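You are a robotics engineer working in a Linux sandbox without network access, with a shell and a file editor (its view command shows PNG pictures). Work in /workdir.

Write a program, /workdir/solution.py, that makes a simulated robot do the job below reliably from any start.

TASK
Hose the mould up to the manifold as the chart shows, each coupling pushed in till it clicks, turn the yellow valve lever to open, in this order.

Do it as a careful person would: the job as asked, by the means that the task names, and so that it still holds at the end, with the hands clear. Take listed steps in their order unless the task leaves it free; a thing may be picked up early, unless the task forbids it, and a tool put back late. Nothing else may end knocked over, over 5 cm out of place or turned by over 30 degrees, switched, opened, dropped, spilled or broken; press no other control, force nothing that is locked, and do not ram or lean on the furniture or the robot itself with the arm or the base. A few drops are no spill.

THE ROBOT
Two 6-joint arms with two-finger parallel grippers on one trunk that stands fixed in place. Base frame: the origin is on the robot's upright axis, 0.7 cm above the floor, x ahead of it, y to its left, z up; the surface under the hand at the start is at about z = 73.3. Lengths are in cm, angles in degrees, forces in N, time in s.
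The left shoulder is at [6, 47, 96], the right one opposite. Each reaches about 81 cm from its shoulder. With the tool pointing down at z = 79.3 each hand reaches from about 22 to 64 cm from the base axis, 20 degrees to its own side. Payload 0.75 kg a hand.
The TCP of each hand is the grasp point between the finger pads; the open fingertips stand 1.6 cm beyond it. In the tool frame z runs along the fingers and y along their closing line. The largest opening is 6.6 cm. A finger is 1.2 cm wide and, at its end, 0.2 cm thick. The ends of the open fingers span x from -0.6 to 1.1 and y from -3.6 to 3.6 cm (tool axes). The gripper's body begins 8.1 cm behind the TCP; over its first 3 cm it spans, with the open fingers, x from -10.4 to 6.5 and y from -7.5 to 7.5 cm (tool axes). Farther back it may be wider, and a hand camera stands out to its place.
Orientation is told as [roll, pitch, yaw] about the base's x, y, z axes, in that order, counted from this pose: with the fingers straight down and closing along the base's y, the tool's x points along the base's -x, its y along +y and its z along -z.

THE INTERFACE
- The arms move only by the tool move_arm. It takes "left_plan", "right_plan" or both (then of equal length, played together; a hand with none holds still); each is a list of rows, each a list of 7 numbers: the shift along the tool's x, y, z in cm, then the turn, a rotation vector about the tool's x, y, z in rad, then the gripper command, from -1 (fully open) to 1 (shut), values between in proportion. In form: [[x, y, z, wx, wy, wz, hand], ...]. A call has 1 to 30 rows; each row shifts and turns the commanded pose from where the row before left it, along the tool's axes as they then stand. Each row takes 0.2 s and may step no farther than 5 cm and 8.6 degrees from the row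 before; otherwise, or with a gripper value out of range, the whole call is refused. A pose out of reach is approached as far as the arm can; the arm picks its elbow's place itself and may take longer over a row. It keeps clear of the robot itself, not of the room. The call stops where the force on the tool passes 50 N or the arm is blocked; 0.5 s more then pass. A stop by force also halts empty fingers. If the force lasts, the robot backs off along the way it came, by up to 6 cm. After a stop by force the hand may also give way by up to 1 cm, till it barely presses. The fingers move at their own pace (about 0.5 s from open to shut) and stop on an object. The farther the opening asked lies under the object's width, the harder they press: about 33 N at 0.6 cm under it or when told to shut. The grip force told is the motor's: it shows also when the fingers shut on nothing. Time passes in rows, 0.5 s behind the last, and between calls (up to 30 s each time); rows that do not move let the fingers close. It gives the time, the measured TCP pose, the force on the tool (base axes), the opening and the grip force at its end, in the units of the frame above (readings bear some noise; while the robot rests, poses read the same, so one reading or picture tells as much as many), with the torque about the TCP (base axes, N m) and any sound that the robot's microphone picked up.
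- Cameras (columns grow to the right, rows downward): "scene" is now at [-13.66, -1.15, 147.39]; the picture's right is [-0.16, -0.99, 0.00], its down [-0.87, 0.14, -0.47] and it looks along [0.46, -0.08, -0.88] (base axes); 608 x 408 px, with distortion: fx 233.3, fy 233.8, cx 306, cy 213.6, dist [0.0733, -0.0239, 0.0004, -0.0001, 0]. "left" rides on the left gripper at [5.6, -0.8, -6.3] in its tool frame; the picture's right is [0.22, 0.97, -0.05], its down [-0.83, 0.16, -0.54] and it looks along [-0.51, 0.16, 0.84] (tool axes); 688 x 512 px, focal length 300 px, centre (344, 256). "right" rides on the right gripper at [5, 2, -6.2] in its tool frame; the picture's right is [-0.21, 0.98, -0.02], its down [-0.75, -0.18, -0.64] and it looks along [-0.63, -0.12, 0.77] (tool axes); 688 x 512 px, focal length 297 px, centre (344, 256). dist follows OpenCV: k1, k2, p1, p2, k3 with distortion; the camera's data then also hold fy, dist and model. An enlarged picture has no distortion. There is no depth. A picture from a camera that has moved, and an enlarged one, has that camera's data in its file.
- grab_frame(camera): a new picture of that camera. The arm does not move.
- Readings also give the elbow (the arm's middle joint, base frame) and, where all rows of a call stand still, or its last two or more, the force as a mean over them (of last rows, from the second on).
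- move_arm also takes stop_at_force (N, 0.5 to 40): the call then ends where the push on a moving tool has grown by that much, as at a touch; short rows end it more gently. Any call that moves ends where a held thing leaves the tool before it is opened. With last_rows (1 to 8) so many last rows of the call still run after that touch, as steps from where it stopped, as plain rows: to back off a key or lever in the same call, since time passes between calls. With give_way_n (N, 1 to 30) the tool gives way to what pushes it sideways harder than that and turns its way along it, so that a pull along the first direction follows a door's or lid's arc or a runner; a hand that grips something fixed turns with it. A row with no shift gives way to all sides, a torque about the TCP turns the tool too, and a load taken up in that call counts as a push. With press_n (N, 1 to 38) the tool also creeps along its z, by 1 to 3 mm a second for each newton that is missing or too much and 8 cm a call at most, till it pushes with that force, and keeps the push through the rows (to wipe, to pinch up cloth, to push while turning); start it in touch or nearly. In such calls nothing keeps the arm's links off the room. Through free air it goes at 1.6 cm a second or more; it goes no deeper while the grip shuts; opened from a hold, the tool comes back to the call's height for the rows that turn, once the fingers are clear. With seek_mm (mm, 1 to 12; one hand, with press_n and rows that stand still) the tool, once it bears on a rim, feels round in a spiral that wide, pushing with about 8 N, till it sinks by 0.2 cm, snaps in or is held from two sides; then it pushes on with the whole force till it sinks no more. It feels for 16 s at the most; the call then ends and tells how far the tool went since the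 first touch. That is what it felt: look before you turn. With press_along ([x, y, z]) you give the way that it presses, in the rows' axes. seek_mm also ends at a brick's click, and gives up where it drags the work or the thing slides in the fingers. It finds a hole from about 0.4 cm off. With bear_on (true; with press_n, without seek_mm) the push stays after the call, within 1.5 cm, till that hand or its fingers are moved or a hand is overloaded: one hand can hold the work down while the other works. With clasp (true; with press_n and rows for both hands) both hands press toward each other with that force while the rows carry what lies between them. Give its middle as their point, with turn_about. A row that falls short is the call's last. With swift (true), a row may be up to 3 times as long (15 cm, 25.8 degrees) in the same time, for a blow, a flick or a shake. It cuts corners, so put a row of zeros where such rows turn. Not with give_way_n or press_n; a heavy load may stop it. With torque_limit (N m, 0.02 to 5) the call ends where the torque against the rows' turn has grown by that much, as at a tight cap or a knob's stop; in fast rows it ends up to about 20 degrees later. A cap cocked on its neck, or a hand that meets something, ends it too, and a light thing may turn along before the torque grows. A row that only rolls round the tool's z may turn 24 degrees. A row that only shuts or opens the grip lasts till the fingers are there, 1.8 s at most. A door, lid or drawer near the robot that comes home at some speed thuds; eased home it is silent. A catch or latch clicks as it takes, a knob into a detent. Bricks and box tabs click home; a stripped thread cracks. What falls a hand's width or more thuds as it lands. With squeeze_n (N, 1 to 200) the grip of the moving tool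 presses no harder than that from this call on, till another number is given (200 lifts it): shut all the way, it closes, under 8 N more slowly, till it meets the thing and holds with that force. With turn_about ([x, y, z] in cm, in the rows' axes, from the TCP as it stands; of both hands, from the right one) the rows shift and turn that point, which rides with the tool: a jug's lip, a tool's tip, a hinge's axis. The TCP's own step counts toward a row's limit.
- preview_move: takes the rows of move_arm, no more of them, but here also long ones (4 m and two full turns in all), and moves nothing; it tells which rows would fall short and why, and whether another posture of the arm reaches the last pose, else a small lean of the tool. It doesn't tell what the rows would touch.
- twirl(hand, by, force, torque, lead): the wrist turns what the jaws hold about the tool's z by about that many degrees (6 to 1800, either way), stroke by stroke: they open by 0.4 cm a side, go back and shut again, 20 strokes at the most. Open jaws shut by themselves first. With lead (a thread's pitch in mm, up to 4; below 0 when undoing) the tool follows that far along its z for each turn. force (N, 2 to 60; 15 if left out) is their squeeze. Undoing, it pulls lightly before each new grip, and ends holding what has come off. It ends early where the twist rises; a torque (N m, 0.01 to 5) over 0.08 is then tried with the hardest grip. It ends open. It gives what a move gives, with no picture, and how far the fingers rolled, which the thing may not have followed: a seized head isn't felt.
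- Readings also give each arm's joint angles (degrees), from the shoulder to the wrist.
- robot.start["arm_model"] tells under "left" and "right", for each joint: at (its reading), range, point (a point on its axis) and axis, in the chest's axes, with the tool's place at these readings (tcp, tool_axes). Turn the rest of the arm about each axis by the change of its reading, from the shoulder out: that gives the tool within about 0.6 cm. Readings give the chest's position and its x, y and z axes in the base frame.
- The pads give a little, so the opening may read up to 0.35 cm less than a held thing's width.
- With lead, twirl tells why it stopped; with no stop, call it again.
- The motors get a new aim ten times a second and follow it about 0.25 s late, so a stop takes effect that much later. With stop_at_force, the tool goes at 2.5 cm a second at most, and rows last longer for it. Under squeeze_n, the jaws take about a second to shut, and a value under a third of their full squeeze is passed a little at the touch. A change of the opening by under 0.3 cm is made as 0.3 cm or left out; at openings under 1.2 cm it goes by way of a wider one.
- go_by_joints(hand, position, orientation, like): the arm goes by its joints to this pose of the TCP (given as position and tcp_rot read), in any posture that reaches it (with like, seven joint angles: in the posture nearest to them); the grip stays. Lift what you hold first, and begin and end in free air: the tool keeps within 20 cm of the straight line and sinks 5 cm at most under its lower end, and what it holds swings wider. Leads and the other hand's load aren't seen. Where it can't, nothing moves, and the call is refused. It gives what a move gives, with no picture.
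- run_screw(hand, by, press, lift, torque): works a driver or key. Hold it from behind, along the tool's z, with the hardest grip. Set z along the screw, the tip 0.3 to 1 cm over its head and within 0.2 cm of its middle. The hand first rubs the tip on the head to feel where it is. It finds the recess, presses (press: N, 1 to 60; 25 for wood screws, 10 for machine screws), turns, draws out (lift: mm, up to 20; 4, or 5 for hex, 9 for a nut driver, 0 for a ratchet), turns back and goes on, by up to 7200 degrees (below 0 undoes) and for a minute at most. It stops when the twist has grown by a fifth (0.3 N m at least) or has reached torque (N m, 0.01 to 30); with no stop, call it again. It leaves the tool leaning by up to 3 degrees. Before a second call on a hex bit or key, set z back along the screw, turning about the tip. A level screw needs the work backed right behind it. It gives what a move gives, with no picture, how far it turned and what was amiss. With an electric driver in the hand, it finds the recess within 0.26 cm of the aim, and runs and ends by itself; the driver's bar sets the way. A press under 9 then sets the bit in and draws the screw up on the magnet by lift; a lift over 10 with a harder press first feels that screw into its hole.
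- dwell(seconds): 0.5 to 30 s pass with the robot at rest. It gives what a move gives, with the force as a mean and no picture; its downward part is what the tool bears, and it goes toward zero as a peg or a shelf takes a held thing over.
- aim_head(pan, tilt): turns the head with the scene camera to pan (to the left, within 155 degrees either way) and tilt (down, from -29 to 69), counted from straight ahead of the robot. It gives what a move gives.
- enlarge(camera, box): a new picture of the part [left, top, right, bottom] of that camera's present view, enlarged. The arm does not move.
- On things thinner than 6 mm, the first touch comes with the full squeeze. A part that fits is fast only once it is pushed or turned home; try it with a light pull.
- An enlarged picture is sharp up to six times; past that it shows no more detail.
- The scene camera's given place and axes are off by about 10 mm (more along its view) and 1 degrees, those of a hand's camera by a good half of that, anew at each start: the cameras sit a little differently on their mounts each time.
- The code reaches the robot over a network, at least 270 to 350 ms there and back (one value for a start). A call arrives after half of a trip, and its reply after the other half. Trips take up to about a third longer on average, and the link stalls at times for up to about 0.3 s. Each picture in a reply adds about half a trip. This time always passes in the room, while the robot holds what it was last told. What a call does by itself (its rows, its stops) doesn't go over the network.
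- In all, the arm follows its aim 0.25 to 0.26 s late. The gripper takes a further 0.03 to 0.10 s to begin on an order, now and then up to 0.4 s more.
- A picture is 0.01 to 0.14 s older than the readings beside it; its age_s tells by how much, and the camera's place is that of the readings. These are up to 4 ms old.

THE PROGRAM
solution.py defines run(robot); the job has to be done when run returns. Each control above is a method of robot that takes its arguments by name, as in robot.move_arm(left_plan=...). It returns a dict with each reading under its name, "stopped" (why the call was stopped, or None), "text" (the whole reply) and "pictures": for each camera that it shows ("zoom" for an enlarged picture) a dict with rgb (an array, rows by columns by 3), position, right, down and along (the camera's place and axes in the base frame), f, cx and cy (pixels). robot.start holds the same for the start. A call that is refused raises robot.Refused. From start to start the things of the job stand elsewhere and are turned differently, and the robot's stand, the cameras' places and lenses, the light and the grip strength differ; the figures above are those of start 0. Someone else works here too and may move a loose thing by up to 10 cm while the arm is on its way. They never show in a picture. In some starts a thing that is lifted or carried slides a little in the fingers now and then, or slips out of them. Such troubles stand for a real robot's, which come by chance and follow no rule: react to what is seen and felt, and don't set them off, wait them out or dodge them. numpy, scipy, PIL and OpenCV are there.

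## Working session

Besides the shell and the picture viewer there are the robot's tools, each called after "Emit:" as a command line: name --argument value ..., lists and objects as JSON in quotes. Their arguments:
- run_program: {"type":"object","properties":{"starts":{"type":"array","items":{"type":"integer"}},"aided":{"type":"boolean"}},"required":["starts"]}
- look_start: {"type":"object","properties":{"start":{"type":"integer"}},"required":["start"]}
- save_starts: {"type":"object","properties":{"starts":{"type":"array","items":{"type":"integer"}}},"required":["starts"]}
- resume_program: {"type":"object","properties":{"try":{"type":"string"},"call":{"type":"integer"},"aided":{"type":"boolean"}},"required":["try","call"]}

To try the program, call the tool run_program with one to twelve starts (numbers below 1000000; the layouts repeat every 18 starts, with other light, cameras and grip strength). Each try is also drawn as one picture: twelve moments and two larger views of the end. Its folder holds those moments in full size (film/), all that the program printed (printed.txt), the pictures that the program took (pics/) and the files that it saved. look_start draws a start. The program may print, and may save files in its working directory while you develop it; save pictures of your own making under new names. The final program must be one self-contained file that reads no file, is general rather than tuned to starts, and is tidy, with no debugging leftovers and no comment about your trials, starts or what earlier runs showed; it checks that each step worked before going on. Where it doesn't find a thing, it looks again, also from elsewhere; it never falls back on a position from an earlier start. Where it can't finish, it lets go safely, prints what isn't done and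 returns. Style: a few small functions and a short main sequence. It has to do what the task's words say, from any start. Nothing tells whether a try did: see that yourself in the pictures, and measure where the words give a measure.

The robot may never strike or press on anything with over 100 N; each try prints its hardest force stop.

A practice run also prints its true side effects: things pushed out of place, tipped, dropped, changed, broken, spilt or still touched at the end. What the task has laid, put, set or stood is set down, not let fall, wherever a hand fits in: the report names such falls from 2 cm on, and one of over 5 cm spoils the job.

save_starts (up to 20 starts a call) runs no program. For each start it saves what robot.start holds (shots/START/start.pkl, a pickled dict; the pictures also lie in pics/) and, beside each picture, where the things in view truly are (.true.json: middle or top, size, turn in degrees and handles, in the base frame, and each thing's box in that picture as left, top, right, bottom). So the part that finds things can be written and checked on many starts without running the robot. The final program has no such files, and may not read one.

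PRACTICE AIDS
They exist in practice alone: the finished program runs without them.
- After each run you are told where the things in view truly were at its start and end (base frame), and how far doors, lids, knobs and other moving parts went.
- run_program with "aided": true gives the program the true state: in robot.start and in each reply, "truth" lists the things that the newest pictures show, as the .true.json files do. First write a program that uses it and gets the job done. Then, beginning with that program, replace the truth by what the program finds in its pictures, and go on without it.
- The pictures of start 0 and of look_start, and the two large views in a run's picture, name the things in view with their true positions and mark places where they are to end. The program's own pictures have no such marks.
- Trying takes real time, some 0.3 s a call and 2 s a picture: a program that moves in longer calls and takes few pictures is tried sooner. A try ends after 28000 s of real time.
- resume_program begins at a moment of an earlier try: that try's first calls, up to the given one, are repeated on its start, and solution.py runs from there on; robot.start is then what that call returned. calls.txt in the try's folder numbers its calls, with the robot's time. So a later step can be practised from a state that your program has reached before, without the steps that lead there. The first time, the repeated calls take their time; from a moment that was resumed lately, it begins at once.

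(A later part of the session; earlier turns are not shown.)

```bash
cd /workdir && python su.py 53
```

```text
053_start104 @47 shift black l t10 | @67 3 r1.0 t16 F24 | @101 shift black l t22 | @122 2 r1.0 t16 F20 | @155 RET l1.0 t16 F24 | @189 shift red r t22 | @209 FLO r0.7 t16 F20 | @244 1 r1.0 t16 dn5 [-0.3 -0.6 -0.1] F24 | @286 TUG red r t28 op0.7 | @300 shift red r t22 dn3 [-0. 0. 0.4] op2.05 LOST3 FAIL coupling was not gripped | @321 3 r1.0 t16 F24 | @355 TUG red r t28 op0.64 | @369 4 r1.0 t16 F24 | @405 lever [88, 0]
053_start74 @41 shift black l t28 | @63 3 r1.0 t16 F20 | @96 2 r1.0 t16 F16 | @128 RET l0.9 t22 F16 | @160 FLO r0.8 t10 F16 | @194 1 r1.0 t16 F16 | @226 TUG red r t28 op0.68 | @240 4 r0.9 t10 F20 | @275 lever [88, 0]
053_start75 @47 shift black l t4 | @67 3 r1.0 t16 F24 | @101 shift black l t22 | @121 2 r1.0 t16 F20 | @154 RET l1.0 t16 F20 | @187 shift red r t4 | @207 shift blue r t28 | @227 FLO l1.0 t16 F20 | @260 shift red r t4 | @282 TUG blue l t28 op0.68 | @296 shift red r t16 | @316 TUG blue l t28 op0.62 | @330 TUG blue l t28 op0.62 | @344 1 l0.4 t10 F16 | @376 TUG red r t28 op0.62 | @390 TUG red r t28 op0.62 | @404 4 r0.9 t10 F20 | @439 lever [89, -1]
053_start76 @47 3 r0.2 t22 F24 | @83 2 r1.0 t16 F24 | @117 TUG red r t16 op0.29 | @134 RET r0.5 t16 F24 | @169 FLO r1.0 t16 F24 | @203 1 r0.1 t4 F24 | @238 TUG red r t16 op0.61 | @252 TUG red r t-2 op0.64 | @266 4 r1.0 t10 F28 | @303 lever [89, 0]
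053_start77 @47 shift black l t22 | @69 3 r1.0 t16 F24 | @105 2 r1.0 t16 F28 | @140 RET l1.0 t16 F24 | @174 FLO r0.8 t16 F24 | @208 shift red r t22 dn3 [-0.1 0.2 0.5] op1.89 | @232 1 r1.0 t16 F24 | @266 4 r1.0 t22 F24 | @302 lever [89, 0]
053_start79 @39 shift black l t28 | @61 3 r0.6 t10 dn3 [ 0.1 -0.1 0.3] F20 | @99 2 r1.0 t16 F28 | @134 RET r0.7 t16 F20 | @173 shift red r t22 | @193 FLO r1.0 t16 runs9/4 F28 | @244 1 r1.0 t16 F28 | @279 4 r1.0 t16 F24 | @321 lever [89, -1]
053_start84 @47 shift black l t28 | @67 3 r1.0 t16 F20 | @100 shift black l t28 | @120 2 r1.0 t16 F24 | @154 RET l1.0 t16 F20 | @187 FLO r0.7 t22 F16 | @220 TUG blue l t4 op0.68 | @234 1 r0.6 t10 dn3 [0.1 0.2 0.4] F20 | @276 TUG red r t-2 op0.59 | @293 4 r1.0 t16 runs7/3 F24 | @339 lever [86, -1] STOP
053_start85 @43 shift black l t28 | @65 3 r1.0 t16 F24 | @102 2 r1.0 t16 F32 | @138 RET r0.8 t16 runs9/4 F16 | @185 FLO r0.4 t4 F16 | @221 TUG blue r t10 op0.42 | @235 TUG blue l t28 op0.0 | @249 TUG blue l t28 op0.61 | @263 TUG blue l t22 op1.24 | @277 shift blue l t22 op2.19 FAIL coupling was not gripped | @294 shift blue l t22 dn3 [-0.1 -0. 0.5] | @319 1 r0.7 t4 F24 | @356 TUG red r t28 op0.0 | @370 TUG red l t28 op0.63 | @384 TUG red r t28 op0.65 | @398 4 r1.0 t16 F24 | @434 lever [90, -1]
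053_start86 @47 shift black l t16 | @67 3 r1.0 t16 F20 | @100 shift black l t22 op1.84 | @120 2 r1.0 t16 F16 | @152 RET l1.0 t16 F20 | @185 shift red r t22 | @205 FLO r0.7 t16 F20 | @240 1 r1.0 t16 F16 | @272 4 r1.0 t16 F20 | @307 lever [87, 0]
053_start88 @47 3 r0.3 t22 F24 | @86 2 r0.7 t22 F24 | @120 TUG red r t28 op0.65 | @134 RET l0.9 t16 F20 | @167 FLO r0.8 t10 F20 | @200 1 r1.0 t16 F24 | @234 TUG red r t22 op0.61 | @248 TUG red r t22 op0.68 | @265 TUG red r t-2 op0.65 | @297 TUG red r t28 op0.65 | @311 4 r1.0 t16 F24 | @347 lever [89, -1]
053_start89 @47 shift black l t28 | @67 3 r1.0 t16 F20 | @105 shift black l t28 dn3 [ 0. -0. 0.4] | @130 shift black l t28 | @150 TUG black r t22 op0.59 | @164 2 r0.7 t22 F32 | @200 TUG red l t22 op0.65 | @214 RET l1.0 t16 F20 | @247 FLO r0.5 t16 F36 | @286 1 r1.0 t16 F60 | @330 4 r1.0 t16 F20 | @365 lever [89, 0]
053_start90 @43 shift black r t28 | @65 3 r1.0 t16 F28 | @100 2 r1.0 t16 F20 | @133 shift red r t28 | @153 RET l1.0 t16 F24 | @187 shift blue r t10 | @210 FLO l0.7 t10 F20 | @243 TUG blue r t4 op0.59 | @257 1 r1.0 t16 F24 | @291 TUG red r t22 op0.0 | @305 TUG red r t-2 op0.59 | @319 4 r1.0 t16 F24 | @358 lever [90, 0]
```

```bash
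cd /workdir && cat final.sh && ./final.sh && wc -l solution.py && ls src tmp | head -80
```

```text
#!/bin/bash
cat src/[a-z]_*.py | grep -v '#DEV' > solution.py
python -c "import ast;ast.parse(open('solution.py').read())"; awk 'length>100{print FILENAME": "FNR": long"}' solution.py; wc -l solution.py
solution.py: 743: long
solution.py: 761: long
solution.py: 792: long
solution.py: 1048: long
solution.py: 1135: long
1463 solution.py
1463 solution.py
src:
a_geom.py
b_view.py
c_models.py
d_find.py
e_arm.py
f_bench.py
g_plan.py
h_work.py
z_main.py

tmp:
a.png
b.png
ed.py
final_v1.py
lay.png
m.png
m2.png
m3.png
p.png
q.py
src_v16
src_v21
src_v28
src_v32
src_v42
src_v51
tugs.txt
```

```bash
cd /workdir && cat src/a_geom* src/b_view* src/c_models* src/d_find*
```

```text
"""Hose the mould up to the manifold as the chart shows, then open the valve.

Lengths are in cm, poses are 4x4 matrices. A block's frame lies in the middle of its
row of ports, with x into the ports and z up. A coupling's frame lies in the middle
of its sleeve, with x toward its tip.
"""
from collections import namedtuple
from contextlib import suppress
from functools import partial
from itertools import chain, combinations, product
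from operator import itemgetter

import cv2
import numpy as np
from numpy.linalg import inv, norm
from scipy import ndimage
from scipy.optimize import least_squares
from scipy.sparse.csgraph import dijkstra
from scipy.spatial import KDTree
from scipy.spatial.transform import Rotation


class Failed(Exception):
    """A step did not work."""


class Stopped(Failed):
    """A move ended early."""


# ---------------------------------------------------------------- geometry

FLAT = np.array([1, 1, 0])


def frame(position=(0, 0, 0), roll=0, pitch=0, yaw=0):
    pose = np.eye(4)
    pose[:3, :3] = Rotation.from_euler("xyz", [roll, pitch, yaw], degrees=True).as_matrix()
    pose[:3, 3] = position
    return pose


def twist(step):
    """The pose made of a shift and a rotation vector."""
    pose = np.eye(4)
    pose[:3, :3] = cv2.Rodrigues(np.asarray(step[3:], float))[0]
    pose[:3, 3] = step[:3]
    return pose


def untwist(pose):
    return np.r_[pose[:3, 3], Rotation.from_matrix(pose[:3, :3]).as_rotvec()]


def steps(poses):
    return np.array([untwist(inv(before) @ after) for before, after in zip(poses, poses[1:])])


def place(pose, points):
    return np.asarray(points, float) @ pose[:3, :3].T + pose[:3, 3]


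def raised(pose, height):
    return frame((0, 0, height)) @ pose


def unit(vectors):
    return vectors / (norm(vectors, axis=-1, keepdims=True) + 1e-9)


def distance(points, others):
    """How far each point is from the nearest of the others."""
    return KDTree(np.reshape(others, (-1, 3))).query(points)[0]


def heading(pose):
    return np.degrees(np.arctan2(pose[1, 0], pose[0, 0]))


def wrap(degrees):
    return (degrees + 180) % 360 - 180


def pointing(position, axis):
    """The frame at `position` with x along `axis` and y level."""
    x, y, z = unit(np.asarray(axis, float))
    return frame(position, 0, -np.degrees(np.arcsin(z)), np.degrees(np.arctan2(y, x)))


# ---------------------------------------------------------------- pictures

CHANNELS = {"brass": (0.3, 0.7, -1), "red": (1, -1, 0), "blue": (-1, 0, 1),
            "white": (0.3, 0.5, 0.2), "black": (-0.3, -0.5, -0.2)}

# Points on a thing's edges, the directions along and out of them, and the colour inside.
Outline = namedtuple("Outline", "points along outward colours")


class View:
    """A white-balanced picture with the pose of its camera."""

    def __init__(self, picture):
        rgb = np.asarray(picture["rgb"], np.float32)
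        sample = rgb[::4, ::4].reshape(-1, 3)
        sample = sample[(sample.min(1) > 55) & (sample.max(1) < 245)]
        sample = sample[np.ptp(sample, axis=1) < 0.3 * sample.max(1)]
        if len(sample) > 100:
            rgb = rgb / np.median(sample / sample.mean(1, keepdims=True), axis=0)
        self.rgb = rgb
        self.size = np.array(rgb.shape[1::-1])
        self.hidden = np.zeros(rgb.shape[:2], np.uint8)
        self.f, self.centre = picture["f"], np.array([picture["cx"], picture["cy"]])
        self.pose = np.eye(4)
        self.pose[:3] = np.transpose([picture[k] for k in ("right", "down", "along", "position")])

    def project(self, points):
        local = (np.asarray(points) - self.pose[:3, 3]) @ self.pose[:3, :3]
        return local[..., :2] / np.maximum(local[..., 2:], 0.1) * self.f + self.centre - 0.5

    def rays(self, pixels):
        flat = (np.asarray(pixels) + 0.5 - self.centre) / self.f
        return unit(np.concatenate([flat, np.ones_like(flat[..., :1])], -1) @ self.pose[:3, :3].T)

    def on_level(self, pixels, z):
        rays = self.rays(pixels)
        return self.pose[:3, 3] + rays * (z - self.pose[2, 3]) / np.minimum(rays[..., 2:], -1e-3)

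    def scale(self, point):
        """Pixels to the cm at that point."""
        return self.f / max((point - self.pose[:3, 3]) @ self.pose[:3, 2], 1)

    def shows(self, pixels, margin=2):
        return np.all((pixels > margin) & (pixels < self.size - 1 - margin), axis=-1)

    def hide(self, points):
        """Leave out the part of the picture that a body with these corners covers."""
        self.hide_pixels(self.project(points))

    def hide_pixels(self, corners):
        cv2.fillConvexPoly(self.hidden, cv2.convexHull(np.int32(corners)), 1)

    def sample(self, pixels, image=None):
        image = self.rgb if image is None else image
        if image.ndim == 3:
            return np.stack([self.sample(pixels, image[..., i]) for i in range(3)], -1)
        return ndimage.map_coordinates(image, [pixels[..., 1], pixels[..., 0]], order=1,
                                       mode="nearest")


def join(outlines):
    return Outline(*(np.concatenate(field) for field in zip(*outlines)))


def circle(middle, radius, colour, outward=1, axes=(1, 2), count=28):
    turn = np.linspace(0, 2 * np.pi, count, endpoint=False)
    plane = np.eye(3)[list(axes)]
    spokes = np.c_[np.cos(turn), np.sin(turn)] @ plane
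    along = np.c_[-np.sin(turn), np.cos(turn)] @ plane
    return Outline(middle + radius * spokes, along, outward * spokes, np.full(count, colour))


def line(start, end, outward, colour, count=8):
    along = np.subtract(end, start)
    return Outline(start + np.linspace(0.1, 0.9, count)[:, None] * along,
                   np.tile(unit(along), (count, 1)), np.tile(outward, (count, 1)),
                   np.full(count, colour))


def rectangle(middle, size, colour, axes=(1, 2)):
    a, b = np.eye(3)[list(axes)] * np.reshape(size, (2, 1)) / 2
    return join(line(middle + side - half, middle + side + half, unit(side), colour)
                for side, half in ((a, b), (-a, b), (b, a), (-b, a)))


def has_colour(rgb, colour):
    red, green, blue = np.moveaxis(rgb, -1, 0)
    top = rgb.max(-1) + 12
    if colour == "brass":
        return (green - blue > 0.2 * top) & (red > green) & (green - blue > 0.8 * (red - green))
    if colour == "red":
        return (red - green > 0.3 * top) & (green - blue < 0.45 * (red - green))
    if colour == "blue":
        return (blue - red > 0.3 * top) & (blue - green > 0.14 * top)
    return np.ptp(rgb, axis=-1) < 0.25 * top


def find_edges(view, pose, outline, reach):
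    """Search across the outline; give the points found, their normals and pixels."""
    pixels = view.project(place(pose, outline.points))
    along, outward = (view.project(place(pose, outline.points + 0.02 * way)) - pixels
                      for way in (outline.along, outline.outward))
    normals = unit(along[:, ::-1] * [1, -1])
    normals *= np.sign(np.sum(normals * outward, axis=1, keepdims=True))
    across = np.arange(-np.ceil(reach) - 3, np.ceil(reach) + 3.1, 0.5)
    probes = pixels[:, None] + across[:, None] * normals[:, None]
    rgb = view.sample(probes)
    level = np.einsum("nsc,nc->ns", rgb, np.array([CHANNELS[c] for c in outline.colours]))
    fall = -ndimage.gaussian_filter1d(level, 2, axis=1, order=1, mode="nearest") * 2
    inside = np.roll(rgb, 4, axis=1)
    fits = (fall >= np.roll(fall, 1, 1)) & (fall > np.roll(fall, -1, 1)) & (abs(across) <= reach)
    fits &= (fall > 1.5 + 0.035 * inside.max(-1)) & (view.sample(probes, view.hidden) == 0)
    for colour in set(outline.colours):
        fits[outline.colours == colour] &= has_colour(inside[outline.colours == colour], colour)
    best = np.argmax(fits * fall * (1 - 0.5 * (across / reach) ** 2), axis=1)
    rows = np.flatnonzero(fits.any(1) & view.shows(pixels, 4))
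    before, peak, after = (fall[rows, best[rows] + k] for k in (-1, 0, 1))
    offset = across[best[rows]] + 0.25 * (before - after) / (before - 2 * peak + after)
    return rows, normals[rows], pixels[rows] + offset[:, None] * normals[rows]


def fit(view, pose, outline, reach, slack):
    """Move `pose` till the outline lies on the picture's edges.

    `outline` may be a function of the camera's place in the thing's frame; `reach` is how
    far the search begins, and `slack` how far (cm, degrees) each freedom may be off
    `pose`. Gives the pose and, for each outline point in sight, whether an edge lies on it.
    """
    prior, step = pose, np.zeros(6)
    stiffness = 4 / np.r_[slack[:3], np.radians(slack[3:])] ** 2
    first = max(2.0, reach * view.scale(pose[:3, 3]))
    for span in [*np.geomspace(first, 2, 6), 2]:
        edges = outline(place(inv(pose), view.pose[:3, 3])) if callable(outline) else outline
        rows, normals, pixels = find_edges(view, pose, edges, span)

        def misses(step):
            shown = view.project(place(prior @ twist(step), edges.points[rows]))
            return np.sum((shown - pixels) * normals, axis=1)

        slope = np.transpose([misses(step + d) - misses(step) for d in 1e-4 * np.eye(6)]) * 1e4
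        for _ in range(6):
            miss = misses(step)
            weighted = slope.T / ((0.3 * span) ** 2 + miss ** 2)
            step = step - np.linalg.solve(weighted @ slope + np.diag(stiffness),
                                          weighted @ miss + stiffness * step)
        pose = prior @ twist(step)
    hits = np.zeros(len(edges.points), bool)
    hits[rows] = abs(misses(step)) < 1.2
    return pose, hits[view.sample(view.project(place(pose, edges.points)), view.hidden) == 0]


# ---------------------------------------------------------------- shapes of the things

PORT_HEIGHT = 5.5
SLEEVE_RADIUS = 0.9
SLEEVE = list(product((-0.6, 0, 0.6), (-0.55, 0, 0.55), [0]))
COLLAR, TIP = 1.73, 2.99
EXIT = (-3.93, 0, 0)  # where the hose leaves a plugged coupling, in the port's frame
LONGEST_HOSE = 43
# Cylinders (from, to, radius, colour): tip, collar, sleeve, ferrule and hose.
COUPLING = [(COLLAR, TIP, 0.41, "brass"), (1.24, COLLAR, 0.805, "brass"),
            (-1.24, 1.24, SLEEVE_RADIUS, None), (-2.2, -1.24, 0.6, "white"),
            (-4.2, -2.2, 0.45, "white")]
# Left to right, as on the chart: the block of each port and its y there.
PORTS = {"RETURN": ("manifold", 3.2), "FLOW": ("manifold", -3.2), "1": ("mould", 8.4),
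         "2": ("mould", 2.8), "3": ("mould", -2.8), "4": ("mould", -8.4)}
# Each block as boxes between two corners: body, valve stem and shut lever; body and top plate.
SOLIDS = {"manifold": [((0, -6.2, -6), (5.5, 6.2, 2.3)), ((1.9, -4, 0), (3.5, 0, 4.2)),
                       ((2, -1.1, 0), (3.4, 4.5, 5.3))],
          "mould": [((0, -11.5, -6), (14, 11.5, 2.1)), ((2.8, -13, -6), (15, 13, 4.7))]}

# Spots are (point, look, weight) and serve the coarse search; the outline serves the fit.
Shape = namedtuple("Shape", "spots outline")


def ring(y):
    return join([circle((0, y, 0), 1.048, "brass"), circle((0, y, 0), 0.753, "brass", -1),
                 circle((0, y, 0), 0.478, "black")])


def mould_shape():
    spots, edges = [((8.5, 0, 5.1), "light", -0.5)], []
    for y in (PORTS[name][1] for name in "1234"):
        spots += [((1.44, y, 2.04), "light", 1), ((0, y, -2.8), "light", 1), ((0, y, 0), "ring", 1)]
        edges += [ring(y), rectangle((0, y, -2.8), (2.02, 1.83), "white"),
                  rectangle((1.44, y, 2.04), (1.84, 2.02), "white", (0, 1))]
    spots += [((1.44, y, 2.04), "light", -1) for y in (-5.6, 0, 5.6)]
    for radius, weight in ((1.9, 0.4), (4.2, -0.4)):
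        disc = circle((8.5, 0, 5.1), radius, "white", axes=(0, 1), count=6)
        spots += [(point, "light", weight) for point in disc.points]
    return Shape(spots, join(edges))


def manifold_shape():
    spots, edges = [((2.7, y, 4.6), "brass", 1.5) for y in (0.7, 2, 3.3)], []
    spots += [((2.7, -3.2, 3), "ring", 1), ((1, 3.8, 2.1), "light", 1)]
    for y, colour in ((3.2, "red"), (-3.2, "blue")):
        spots += [((0, y + side, -2.8), colour, 1) for side in (-1.7, 0, 1.7)]
        spots += [((0, y, 0), "ring", 1)]
        edges += [ring(y), rectangle((0, y, -2.81), (5.4, 1.61), colour)]
    return Shape(spots, join(edges))


def finger(width, side, ups):
    """Corners of a finger at that opening, so many cm up from its tip, in the hand's frame."""
    return [(x, side * (width / 2 + y), up - 1.4) for up in ups
            for x in (-0.95 - 0.21 * up, 0.07 + 0.35 * up)
            for y in (0.1 * up - 0.01, 0.22 + min(0.43 * up, 2.6))]


def fingers_shape():
    """The ends of the wide open fingers, in the hand's frame."""
    edges = []
    for side in (-1, 1):
        front, back = (0.05, 3.29 * side, -1.37), (-0.93, 3.29 * side, -1.37)
        edges += [line(front, (1.1, 3.575 * side, 1.63), (1, 0, 0), "black", 15),
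                  line(back, front, (0, 0, -1), "black", 9),
                  line((-0.93, 3.49 * side, -1.37), (-1.34, 4.35 * side, 0.63), (-1, 0, 0),
                       "black", 15)]
    edges = join(edges)
    spots = [(point - 0.25 * sign * out, "dark", sign) for sign in (-1, 1)
             for point, out in zip(edges.points[::3], edges.outward[::3])]
    return Shape(spots, edges)


SHAPES = {"mould": mould_shape(), "manifold": manifold_shape(), "fingers": fingers_shape()}


def entry(eye, points, part):
    """How far on the way from `eye` to each point a part is met (1 at the point)."""
    start, end, radius, _ = part
    way = points - eye
    a = np.sum(way[:, 1:] ** 2, axis=1) + 1e-9
    b = way[:, 1:] @ eye[1:]
    root = b * b - a * (eye[1:] @ eye[1:] - radius ** 2)
    ends = np.sort((np.array([start, end]) - eye[0]) / (way[:, :1] + 1e-9))
    first = np.maximum((-b - np.sqrt(abs(root))) / a, ends[:, 0])
    last = np.minimum((-b + np.sqrt(abs(root))) / a, ends[:, 1])
    return np.where((root > 0) & (first < last), first, np.inf)


def coupling_outline(colour, eye):
    """The edges of a coupling that show from `eye`."""
    parts = [(*part[:3], part[3] or colour) for part in COUPLING]
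    seen = []
    for part in parts[:-2]:
        start, end, radius, shade = part
        edges = []
        for side in (-1, 1):
            turn = np.arctan2(eye[2], eye[1]) + side * np.arccos(min(radius / norm(eye[1:]), 1))
            out = np.array([0, np.cos(turn), np.sin(turn)])
            edges.append(line(radius * out + (start, 0, 0), radius * out + (end, 0, 0), out, shade,
                              3 + int(4 * (end - start))))
            x = end if side > 0 else start
            rim = circle((x, 0, 0), radius, shade, count=24)
            near = rim.outward @ eye > radius
            rim.outward[near] = (side, 0, 0)
            edges.append([field[near != (side * (eye[0] - x) > 0)] for field in rim])
        edges = join(edges)
        clear = np.ones(len(edges.points), bool)
        for other in parts:
            if other is not part:
                met = entry(eye, edges.points + 0.03 * edges.outward, other)
                clear &= np.isinf(met) if other[3] == shade else met > 0.99
        seen.append([field[clear] for field in edges])
    return join(seen)


# ---------------------------------------------------------------- finding things

BENCH_MIDDLE = np.array([52.0, 0, 79])
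SEEN_FROM = 27  # nearer than that, the robot's own front may hide the bench from the head
SPACING = 0.43  # of the points along a traced hose


def blur(image, sigma):
    return cv2.GaussianBlur(image.astype(np.float32), (0, 0), sigma)


def look_map(view, look, sigma):
    """How much each part of the picture has that look, up to 1."""
    brightness = view.rgb.max(-1)
    if look == "light":
        level = np.log(view.rgb.min(-1) + 40)
        return np.clip((blur(level, sigma) - blur(level, 4 * sigma)) * 4, -0.3, 1)
    if look == "ring":
        return np.interp(look_map(view, "brass", sigma), [0, 0.15, 0.45, 0.7], [0, 1, 1, 0])
    if look == "dark":
        return blur(brightness < 0.62 * np.percentile(brightness, 75), sigma)
    match = has_colour(blur(view.rgb, 0.7), look)
    if look == "black":
        around = ndimage.grey_closing(blur(view.rgb[..., 1], sigma), int(25 * sigma) + 1)
        match = match * np.interp((blur(brightness, sigma) + 5) / (around + 5), [0.4, 0.85], [1, 0])
    return blur(match, sigma)


def grid(*spans):
    """All combinations of steps; a span is (half width, step)."""
    ticks = [np.arange(-round(half / step), round(half / step) + 1) * step for half, step in spans]
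    return np.stack(np.meshgrid(*ticks, indexing="ij"), -1).reshape(-1, len(spans))


def search(view, spots, maps, places, yaws):
    """The level pose, out of these places and yaws, where the spots look most as they should."""
    best = -np.inf, None
    for yaw in yaws:
        score = np.zeros(len(places))
        turn = frame(yaw=yaw)
        for point, look, weight in spots:
            pixels = np.rint(view.project(places + place(turn, point))).astype(int)
            shown = view.shows(pixels, 0)
            score[shown] += weight * maps[look][pixels[shown, 1], pixels[shown, 0]]
        if score.max() > best[0]:
            best = score.max(), frame(places[score.argmax()], yaw=yaw)
    return best


def coarse_pose(view, shape, places, yaws, grain=0.5):
    sigma = grain * view.scale(places.mean(0))
    maps = {look: look_map(view, look, sigma) * (view.hidden == 0)
            for look in {spot[1] for spot in shape.spots}}
    return search(view, shape.spots, maps, places, yaws)[1]


def find_block(view, name, guess, span, tilt):
    """The pose of the mould or manifold near `guess`, or None."""
    shape = SHAPES[name]
    places = guess[:3, 3] + grid((span, 0.4), (span, 0.4), (span, 1)) @ view.pose[:3, :3].T
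    pose = coarse_pose(view, shape, places, heading(guess) + np.arange(-9, 10, 3))
    outline = shape.outline
    if name == "mould" and unit(place(inv(pose), view.pose[:3, 3]))[0] > -0.25:
        outline = Outline(*(field[outline.points[:, 0] > 0.1] for field in outline))
    pose, hits = fit(view, pose, outline, 0.6, (3, 3, 3, tilt, tilt, 6))
    return pose if hits.mean() > 0.42 else None


def find_camera_mount(view):
    """The true pose of a hand's camera, given a view of its open fingers in the hand's frame."""
    shape = SHAPES["fingers"]
    places = grid((1.4, 0.1), (1.4, 0.1), (2.6, 0.2)) @ view.pose[:3, :3].T
    pose = coarse_pose(view, shape, places, [0], grain=0.08)
    pose, hits = fit(view, pose, shape.outline, 0.25, (2, 2, 2, 0.4, 0.4, 0.4))
    return inv(pose) @ view.pose if hits.mean() > 0.8 else None


def read_chart(view):
    """The ports of each hose, from the colour of the line under each dot. Hides the chart."""
    brass = has_colour(blur(view.rgb, 0.7), "brass")
    _, _, stats, dots = cv2.connectedComponentsWithStats(brass.astype(np.uint8))
    width, height, area = stats[:, 2:].T
    dots = dots[(area > 12) & (area > 0.5 * width * height) & (width < 2 * height) & (width < 40)]
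    dots = dots[np.argsort(dots[:, 0])]
    for first, last in combinations(dots, 2):
        along = last - first
        down = along[::-1] * [-1, 1]
        u, v = np.array([along, down]) @ (dots - first).T / (along @ along)
        row = dots[(abs(v) < 0.012) & (abs(u - 0.5) < 0.51)]
        if len(row) != len(PORTS):
            continue
        chart = {"blue": [], "black": [], "red": []}
        for port, dot in zip(PORTS, row):
            rgb = view.sample(dot + 0.06 * down + np.linspace(-0.04, 0.04, 41)[:, None] * along)
            ink = rgb[rgb.min(1).argmin()]
            chart[next((c for c in ("red", "blue") if has_colour(ink, c)), "black")].append(port)
        if all(len(ports) == 2 for ports in chart.values()):
            view.hide_pixels(first + ((0.5, 0.05) + grid((0.6, 0.6), (0.35, 0.35))) @ [along, down])
            return chart
    return None


def blobs(mask, least):
    _, _, stats, middles = cv2.connectedComponentsWithStats(mask.astype(np.uint8))
    return middles[1:][stats[1:, 4] >= least]


def middle_line(points, start):
    """The longest line through these points near `start`, in order from there to its far end."""
    near = KDTree(points).query_ball_point(np.unique(np.round(points), axis=0), 1.2)
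    points = np.array([points[rows].mean(0) for rows in near if len(rows) > 12] or [start])
    gaps = norm(points[:, None] - points, axis=2)
    vanishing = points[:, 0] < SEEN_FROM
    along = dijkstra(gaps ** 1.5 * (gaps < np.where(np.outer(vanishing, vanishing), 20, 5)))
    far = norm(points - start, axis=1)
    along = along[np.argmax(np.isfinite(along) @ np.maximum(40 - far, 1) - far)]
    return points[np.argsort(along)[:np.isfinite(along).sum()]]


def fit_coupling(view, colour, guesses, reach, slack):
    """The best fit from these guesses: the share of its outline that shows, and its pose."""
    best = -1, None
    for guess in guesses:
        if best[0] < 0.75:
            pose, hits = fit(view, guess, partial(coupling_outline, colour), reach, slack)
            coloured = has_colour(view.sample(view.project(place(pose, SLEEVE))), colour)
            score = hits.sum() / max(len(hits), 55) * (coloured.mean() > 0.3)
            if score > best[0] + 0.08:
                best = score, pose
    return best


def find_couplings(view, colour, height, leeway):
    """The couplings of that colour that lie about level near that height, the clearest first."""
    spots = [(point, colour, 1 / 9) for point in SLEEVE]
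    spots += [((0, y, 0), colour, -0.15) for y in (-1.5, 1.5)]
    spots += [((x, 0, z), "brass", 0.35) for x, z in ((1.55, 0.75), (2.2, 0.3), (2.7, 0.1))]
    spots += [((-1.9, 0, 0.55), colour, -0.2), ((-3, 0, 0), colour, 0.2), ((0, 0, 0), "brass", -1)]
    eye = view.pose[:3, 3]
    scale = view.f / (1.25 * (eye[2] - height))
    maps = {look: look_map(view, look, 0.12 * scale) for look in (colour, "brass")}
    tips = view.on_level(blobs(maps["brass"] > 0.4, 0.1 * scale ** 2), height)
    found = []
    for tip in tips[norm(tips - eye, axis=1) < 2.4 * (eye[2] - height)]:
        places = tip + grid((3, 0.25), (3, 0.25), (0, 1))
        score, pose = search(view, spots, maps, places, range(0, 360, 12))
        if score > 1:
            guesses = [pose @ frame((0, -yaw / 25, 0), yaw=yaw) for yaw in (0, -12, 12, -24, 24)]
            score, pose = fit_coupling(view, colour, guesses, 0.4, (5, 5, leeway, 0.1, 15, 20))
            filled = view.sample(view.project(place(pose, SLEEVE)), maps[colour]).mean()
            if score > 0.6 and filled > 0.4:
                found.append((score, pose))
    found = [pose for _, pose in sorted(found, key=itemgetter(0), reverse=True)]
    return [pose for i, pose in enumerate(found)
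            if all(norm(pose[:3, 3] - other[:3, 3]) > 1.5 for other in found[:i])]
```

```bash
cd /workdir && cat src/e_arm* src/f_bench*
```

```text
# ---------------------------------------------------------------- the arms

OPEN = 6.6
BODY = 18.5  # the robot's own front
# Corners of the hand's rail and bracket, and of its camera in the camera's frame.
PALM = [*product((-2.8, 2.8), (-7.5, -5, -2, 2, 5, 7.5), [8.1]),
        *product((6.5, 10.4), (-2.2, 2.2), [9.6])]
CAMERA = list(product((-1, 1), (-1, 1), (-2, 0)))
JOINT_RANGES = np.array([[-120, -40, 18, -85, 10, -168], [120, 78.5, 152, 85, 120, 168]])
STIFFNESS = np.array([7000, 30000, 30000, 7500, 15000, 1000])  # of the joints, N cm a radian
SLACK = np.radians([0.4, 2.2, 1.4, 0.8, 1.2, 0.8])  # what a joint's command loses in turning back
MOST_LAG = np.radians(6.7)  # a joint that lags much more counts as blocked


def about_y(angle):
    c, s = np.cos(angle), np.sin(angle)
    return np.array([[c, 0, s], [0, 1, 0], [-s, 0, c]])


def about_z(angle):
    c, s = np.cos(angle), np.sin(angle)
    return np.array([[c, -s, 0], [s, c, 0], [0, 0, 1]])


class Arm:
    """One arm. Its hand's frame lies at the TCP: x away from the camera, z up the fingers."""

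    def __init__(self, robot, side):
        self.robot, self.side, self.reply = robot, side, robot.start
        model = robot.start["arm_model"][side]
        points = np.array(model["point"])
        self.shoulder = points[1] + robot.start["chest position"]
        self.links = norm(np.diff([points[1], points[3], points[5], model["tcp"]], axis=0), axis=1)
        self.home = frame((27, np.sign(self.shoulder[1]) * 52, 108))
        self.offsets = np.zeros(6)  # true joint angles less the motors' angles
        self.aim, self.jaws = self.pose(), OPEN
        self.given_mount = inv(self.aim) @ View(robot.start["pictures"][side]).pose
        self.mount = self.given_mount
        self.lead = np.zeros(6)  # how far the command has to run ahead of the hand
        self.sounds = []

    def __getitem__(self, reading):
        return self.reply[f"{self.side}_{reading}"]

    def angles(self):
        return self.joints(frame(self["position"], *self["tcp_rot"])) + self.offsets

    def pose(self):
        return self.pose_at(self.angles())

    def joints(self, pose):
        """The joint angles for that pose, or for the nearest one that the arm stretches to."""
        upper, fore, hand = self.links
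        wrist = pose[:3, 3] + hand * pose[:3, 2] - self.shoulder
        bend = (wrist @ wrist - upper ** 2 - fore ** 2) / (2 * upper * fore)
        elbow = np.arccos(np.clip(bend, -1, np.cos(np.radians(JOINT_RANGES[0, 2] - 1))))
        shoulder = np.arccos(unit(wrist)[2]) - np.angle(upper + fore * np.exp(1j * elbow))
        waist = np.arctan2(wrist[1], wrist[0])
        rest = (about_z(waist) @ about_y(shoulder + elbow)).T @ pose[:3, :3] * [-1, 1, -1]
        way = np.copysign(1, rest[0, 2])
        return np.array([waist, shoulder, elbow, np.arctan2(way * rest[1, 2], way * rest[0, 2]),
                         way * np.arccos(rest[2, 2]),
                         np.arctan2(way * rest[2, 1], -way * rest[2, 0])])

    def pose_at(self, joints):
        upper = about_z(joints[0]) @ about_y(joints[1])
        fore = upper @ about_y(joints[2])
        hand = fore @ about_z(joints[3]) @ about_y(joints[4]) @ about_z(joints[5])
        pose = np.eye(4)
        pose[:3, :3] = hand * [-1, 1, -1]
        pose[:3, 3] = self.shoulder + self.links @ [upper[:, 2], fore[:, 2], hand[:, 2]]
        return pose

    def spare(self, pose):
        """Degrees left before a joint leaves its useful range; below 0 out of reach."""
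        return np.min((np.degrees(self.joints(pose)) - JOINT_RANGES) * [[1], [-1]])

    def corners(self, width):
        """Points on the outside of the hand at that opening, in the hand's frame."""
        fingers = finger(width, 1, range(8)) + finger(width, -1, range(8))
        return np.r_[fingers, PALM, place(self.mount, CAMERA)]

    def within_reach(self, pose):
        ahead = max(0, BODY - place(pose, self.corners(0))[:, 0].min())
        return self.pose_at(self.joints(frame((ahead, 0, 0)) @ pose))

    def path(self, start, goal, count):
        """Poses along the straight line, turned as the joints would turn them."""
        poses = [self.pose_at(joints)
                 for joints in np.linspace(self.joints(start), self.joints(goal), count + 1)]
        for pose, position in zip(poses, np.linspace(start[:3, 3], goal[:3, 3], count + 1)):
            pose[:3, 3] = position
        return [start, *map(self.within_reach, poses[1:])]

    def move(self, *poses, step=3.0, rest=1):
        """Lead the commanded pose through these poses, by so many cm a row."""
        rows = []
        for pose in poses:
            pose = self.pose_at(self.joints(pose) - self.offsets)
            sizes = norm(steps(self.path(self.aim, pose, 8)).reshape(-1, 2, 3), axis=2) * [8, 190]
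            path = self.path(self.aim, pose, int(sizes.max() / step) + 1)
            rows += list(steps(path))
            self.aim = path[-1]
        rows = [[*map(float, row * np.tile([-1, 1, -1], 2)), float(1 - 2 * self.jaws / OPEN)]
                for row in rows + [np.zeros(6)] * rest]
        for i in range(0, len(rows), 30):
            self.reply = self.robot.move_arm(**{f"{self.side}_plan": rows[i:i + 30]})
            if self.reply.get("heard"):
                self.sounds.append(self.reply["heard"])
                note('heard', self.reply["heard"])  #DEV
            self.check_arrival()

    def check_arrival(self):
        if self.reply["stopped"] or "out of reach" in self.reply["text"]:
            note('STOP', [v for k, v in self.reply.items() if k == 'stopped' or 'reach' in k])  #DEV
            self.aim = frame(self["position"], *self["tcp_rot"])
            raise Stopped(f"the {self.side} arm was stopped")

    def swing(self, pose):
        """Go by the joints. This also sets the commanded pose anew."""
        self.reply = self.robot.go_by_joints(
            hand=self.side, position=pose[:3, 3].tolist(),
            orientation=Rotation.from_matrix(pose[:3, :3]).as_euler("xyz", degrees=True).tolist(),
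            like=np.degrees(np.insert(self.joints(pose), 2, 0)).tolist())
        self.aim = pose
        self.check_arrival()

    def go_home(self):
        """Leave the head camera's view."""
        self.swing(self.home)

    def ease(self, *poses, learn=0.0):
        """Glide through near poses, and learn that share of the miss at the last. Gives the miss.

        The joints stick and jump in small moves, but trail an even move always alike.
        """
        self.move(*(pose @ twist(self.lead) for pose in poses), step=0.6)
        miss = untwist(inv(poses[-1]) @ self.pose())
        self.lead = self.lead - learn * miss
        return miss

    def press(self, pose, point, force, step=0.6):
        """Command the joints so far past `pose` that the hand exerts that force at `point`."""
        joints = self.joints(pose @ twist(self.lead))
        local = place(inv(self.pose_at(joints)), point)
        levers = [(place(self.pose_at(joints + d), local) - point) * 1e4 for d in 1e-4 * np.eye(6)]
        ahead = joints + levers @ force / STIFFNESS - self.angles()
        self.move(self.pose_at(self.angles() + ahead.clip(-MOST_LAG, MOST_LAG)), step=step)

    def grip(self, width):
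        self.jaws = width
        self.move()

    def look(self, point=None, width=None):
        """The camera's view, or its enlarged view of so many cm around a point."""
        camera = self.pose() @ self.mount
        view = take_view(self.robot, self.side, camera, point, width)
        view.pose = camera
        for side in (-1, 1):
            if self.jaws or side * self.mount[1, 3] > self["opening"] / 2:
                view.hide(place(self.pose(), finger(self["opening"], side, (0, 5))))
        return view


def take_view(robot, name, camera=None, point=None, width=None):
    if point is None:
        return View(robot.grab_frame(camera=name)["pictures"][name])
    lens = View(robot.start["pictures"][name])
    lens.pose = camera
    half = lens.size / 2 * np.clip(width * lens.scale(point) / lens.size[0], 1 / 6, 0.95)
    middle = np.clip(lens.project(point), half, lens.size - half)
    box = [int(edge) for edge in np.r_[middle - half, middle + half]]
    return View(robot.enlarge(camera=name, box=box)["pictures"]["zoom"])


# ---------------------------------------------------------------- the bench

class Bench:
    """What is known of the work, in one frame that both arms and the head camera share."""

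    def __init__(self, robot):
        self.robot = robot
        self.arms = [Arm(robot, "left"), Arm(robot, "right")]
        self.blocks, self.hoses, self.chart, self.plugged = {}, {}, None, set()
        self.head, self.head_fix = None, np.eye(4)

    def aim_head(self, pan, tilt):
        self.robot.aim_head(pan=pan, tilt=tilt)
        self.head = take_view(self.robot, "scene").pose

    def look(self, point, width):
        camera = self.head @ self.head_fix
        view = take_view(self.robot, "scene", camera, np.asarray(point, float), width)
        view.pose = camera
        return view

    def port(self, name):
        block, y = PORTS[name]
        return self.blocks[block] @ frame((0, y, 0))

    def colour(self, name):
        return next(colour for colour, names in self.chart.items() if name in names)

    def anchors(self, colour):
        """Where that hose leaves the ports that it is plugged into."""
        return [place(self.port(name), EXIT) for name in self.chart[colour] if name in self.plugged]

    def top(self):
        return self.blocks["manifold"][2, 3] - PORT_HEIGHT


def first_found(what, attempts):
    for found in attempts:
        if found is not None:
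            return found
    raise Failed(f"{what} was not found")


def find_block_anywhere(bench, view, name):
    """Look closely at the likeliest places of a block in this view of the head camera."""
    places = BENCH_MIDDLE + grid((28, 0.7), (45, 0.7), (0, 1))
    for _ in range(3):
        guess = coarse_pose(view, SHAPES[name], places, range(-115, 116, 5), grain=0.6)
        pose = find_block(bench.look(guess[:3, 3], 40), name, guess, 1, 1)
        if pose is not None:
            view.hide(place(pose, [spot[0] for spot in SHAPES[name].spots]))
            return pose
        places = places[norm(places - guess[:3, 3], axis=1) > 4]
    return None


def overviews(bench):
    for pan, tilt, y, width in ((-4, 52, 5, 125), (15, 45, 25, 90), (-10, 48, -10, 90), (0, 50, 0, 150)):
        bench.aim_head(pan, tilt)
        yield bench.look(BENCH_MIDDLE + (3, y, 0), width)


def finger_views(arm):
    for yaw in (0, 25, -25, 50, -50):
        arm.move(frame((32, arm.home[1, 3] * 0.55, 100), yaw=yaw), rest=2)
        view = take_view(arm.robot, arm.side)
        view.pose = arm.given_mount
        yield view


def viewpoints(arm, block, count):
    """Widely different poses, well above the work, from which the hand sees a block's ports."""
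    poses = []
    for yaw, tilt, roll, far in product((0, -20, 20, -40, 40), (32, 22, 0), (0, -20, 20), (27, 34)):
        down = np.radians(tilt + 42 if tilt else 40)
        sight = arm.mount[:3, 3] * (1, -2 if tilt == 0 else 0, 1) + far * np.array([np.cos(down), 0, -np.sin(down)])
        pose = frame(block[:3, 3], roll, -tilt, heading(block) + yaw) @ frame(-sight)
        if arm.spare(pose) > 5 and pose[2, 3] > block[2, 3] + 10 and 28 < pose[0, 3] < 56:
            poses.append(pose)
    chosen = poses[:1]
    while 0 < len(chosen) < min(count, len(poses)):
        chosen.append(max(poses, key=lambda p: min(norm(p[:3, :3] - q[:3, :3]) for q in chosen)))
    return sorted(chosen, key=heading)


def solve_offsets(bench, sightings):
    """Fit the arms' joint offsets and the blocks' level poses to what the hands have seen."""
    seen = dict(bench.blocks)

    def misfit(x):
        for arm, offsets in zip(bench.arms, x[:12].reshape(2, 6)):
            arm.offsets = np.radians(offsets)
        for (name, pose), step in zip(seen.items(), x[12:].reshape(2, 4)):
            bench.blocks[name] = frame(pose[:3, 3] + step[:3], yaw=heading(pose) + step[3])
        errors = [untwist(inv(bench.blocks[name]) @ arm.pose_at(angles + arm.offsets) @ relative)
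                  for arm, angles, name, relative in sightings]
        misfit.e = np.array(errors)  #DEV
        return np.r_[np.ravel(errors / np.repeat([0.12, 0.01], 3)),
                     x / np.r_[[0.7, 0.7, 0.7, 3, 3, 3] * 2, [5] * 8]]

    misfit(least_squares(misfit, np.zeros(20), loss="soft_l1", f_scale=2).x)
    note('calib', len(sightings), np.sqrt((misfit.e**2).mean(0))*[1,1,1,57,57,57], *[np.degrees(a.offsets) for a in bench.arms], *bench.blocks.values())  #DEV
    return seen


def align_head(bench, view, seen):
    """Correct the head camera's pose so that it sees the blocks where the hands do."""
    def pixels(blocks):
        return np.ravel(np.concatenate([view.project(place(blocks[name], SHAPES[name].outline.points[::9]))
                                        for name in seen]))

    def misfit(step):
        view.pose = bench.head @ twist(step)
        return np.r_[(pixels(bench.blocks) - wanted) / 0.5, step / np.repeat([1.5, 0.015], 3)]

    view.pose = bench.head
    wanted = pixels(seen)
    bench.head_fix = twist(least_squares(misfit, np.zeros(6)).x)
    note('head', bench.head_fix)  #DEV


def survey(bench):
    """Read the chart, find the blocks, and calibrate cameras and arms on them."""
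    for arm in bench.arms:
        arm.mount = first_found("a finger", map(find_camera_mount, finger_views(arm)))
        arm.go_home()
    for view in overviews(bench):
        bench.chart = read_chart(view) or bench.chart
        bench.blocks = {name: find_block_anywhere(bench, view, name) for name in SOLIDS}
        if all(found is not None for found in (bench.chart, *bench.blocks.values())):
            break
    else:
        raise Failed("the chart, the mould or the manifold was not found")
    sightings = []
    for arm in bench.arms:
        for name, block in bench.blocks.items():
            for pose in viewpoints(arm, block, 4):
                arm.move(pose, rest=3)
                found = find_block(arm.look(block[:3, 3], 36), name, block, 5, 8)
                note('sight', arm.side, name, arm.pose(), found)  #DEV
                if found is not None:
                    sightings.append((arm, arm.angles(), name, inv(arm.pose()) @ found))
        arm.move(raised(arm.pose(), 8), rest=0)
        arm.go_home()
        if sum(sighting[0] is arm for sighting in sightings) < 2:
            raise Failed(f"the {arm.side} hand does not see the ports")
    align_head(bench, view, solve_offsets(bench, sightings))
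```

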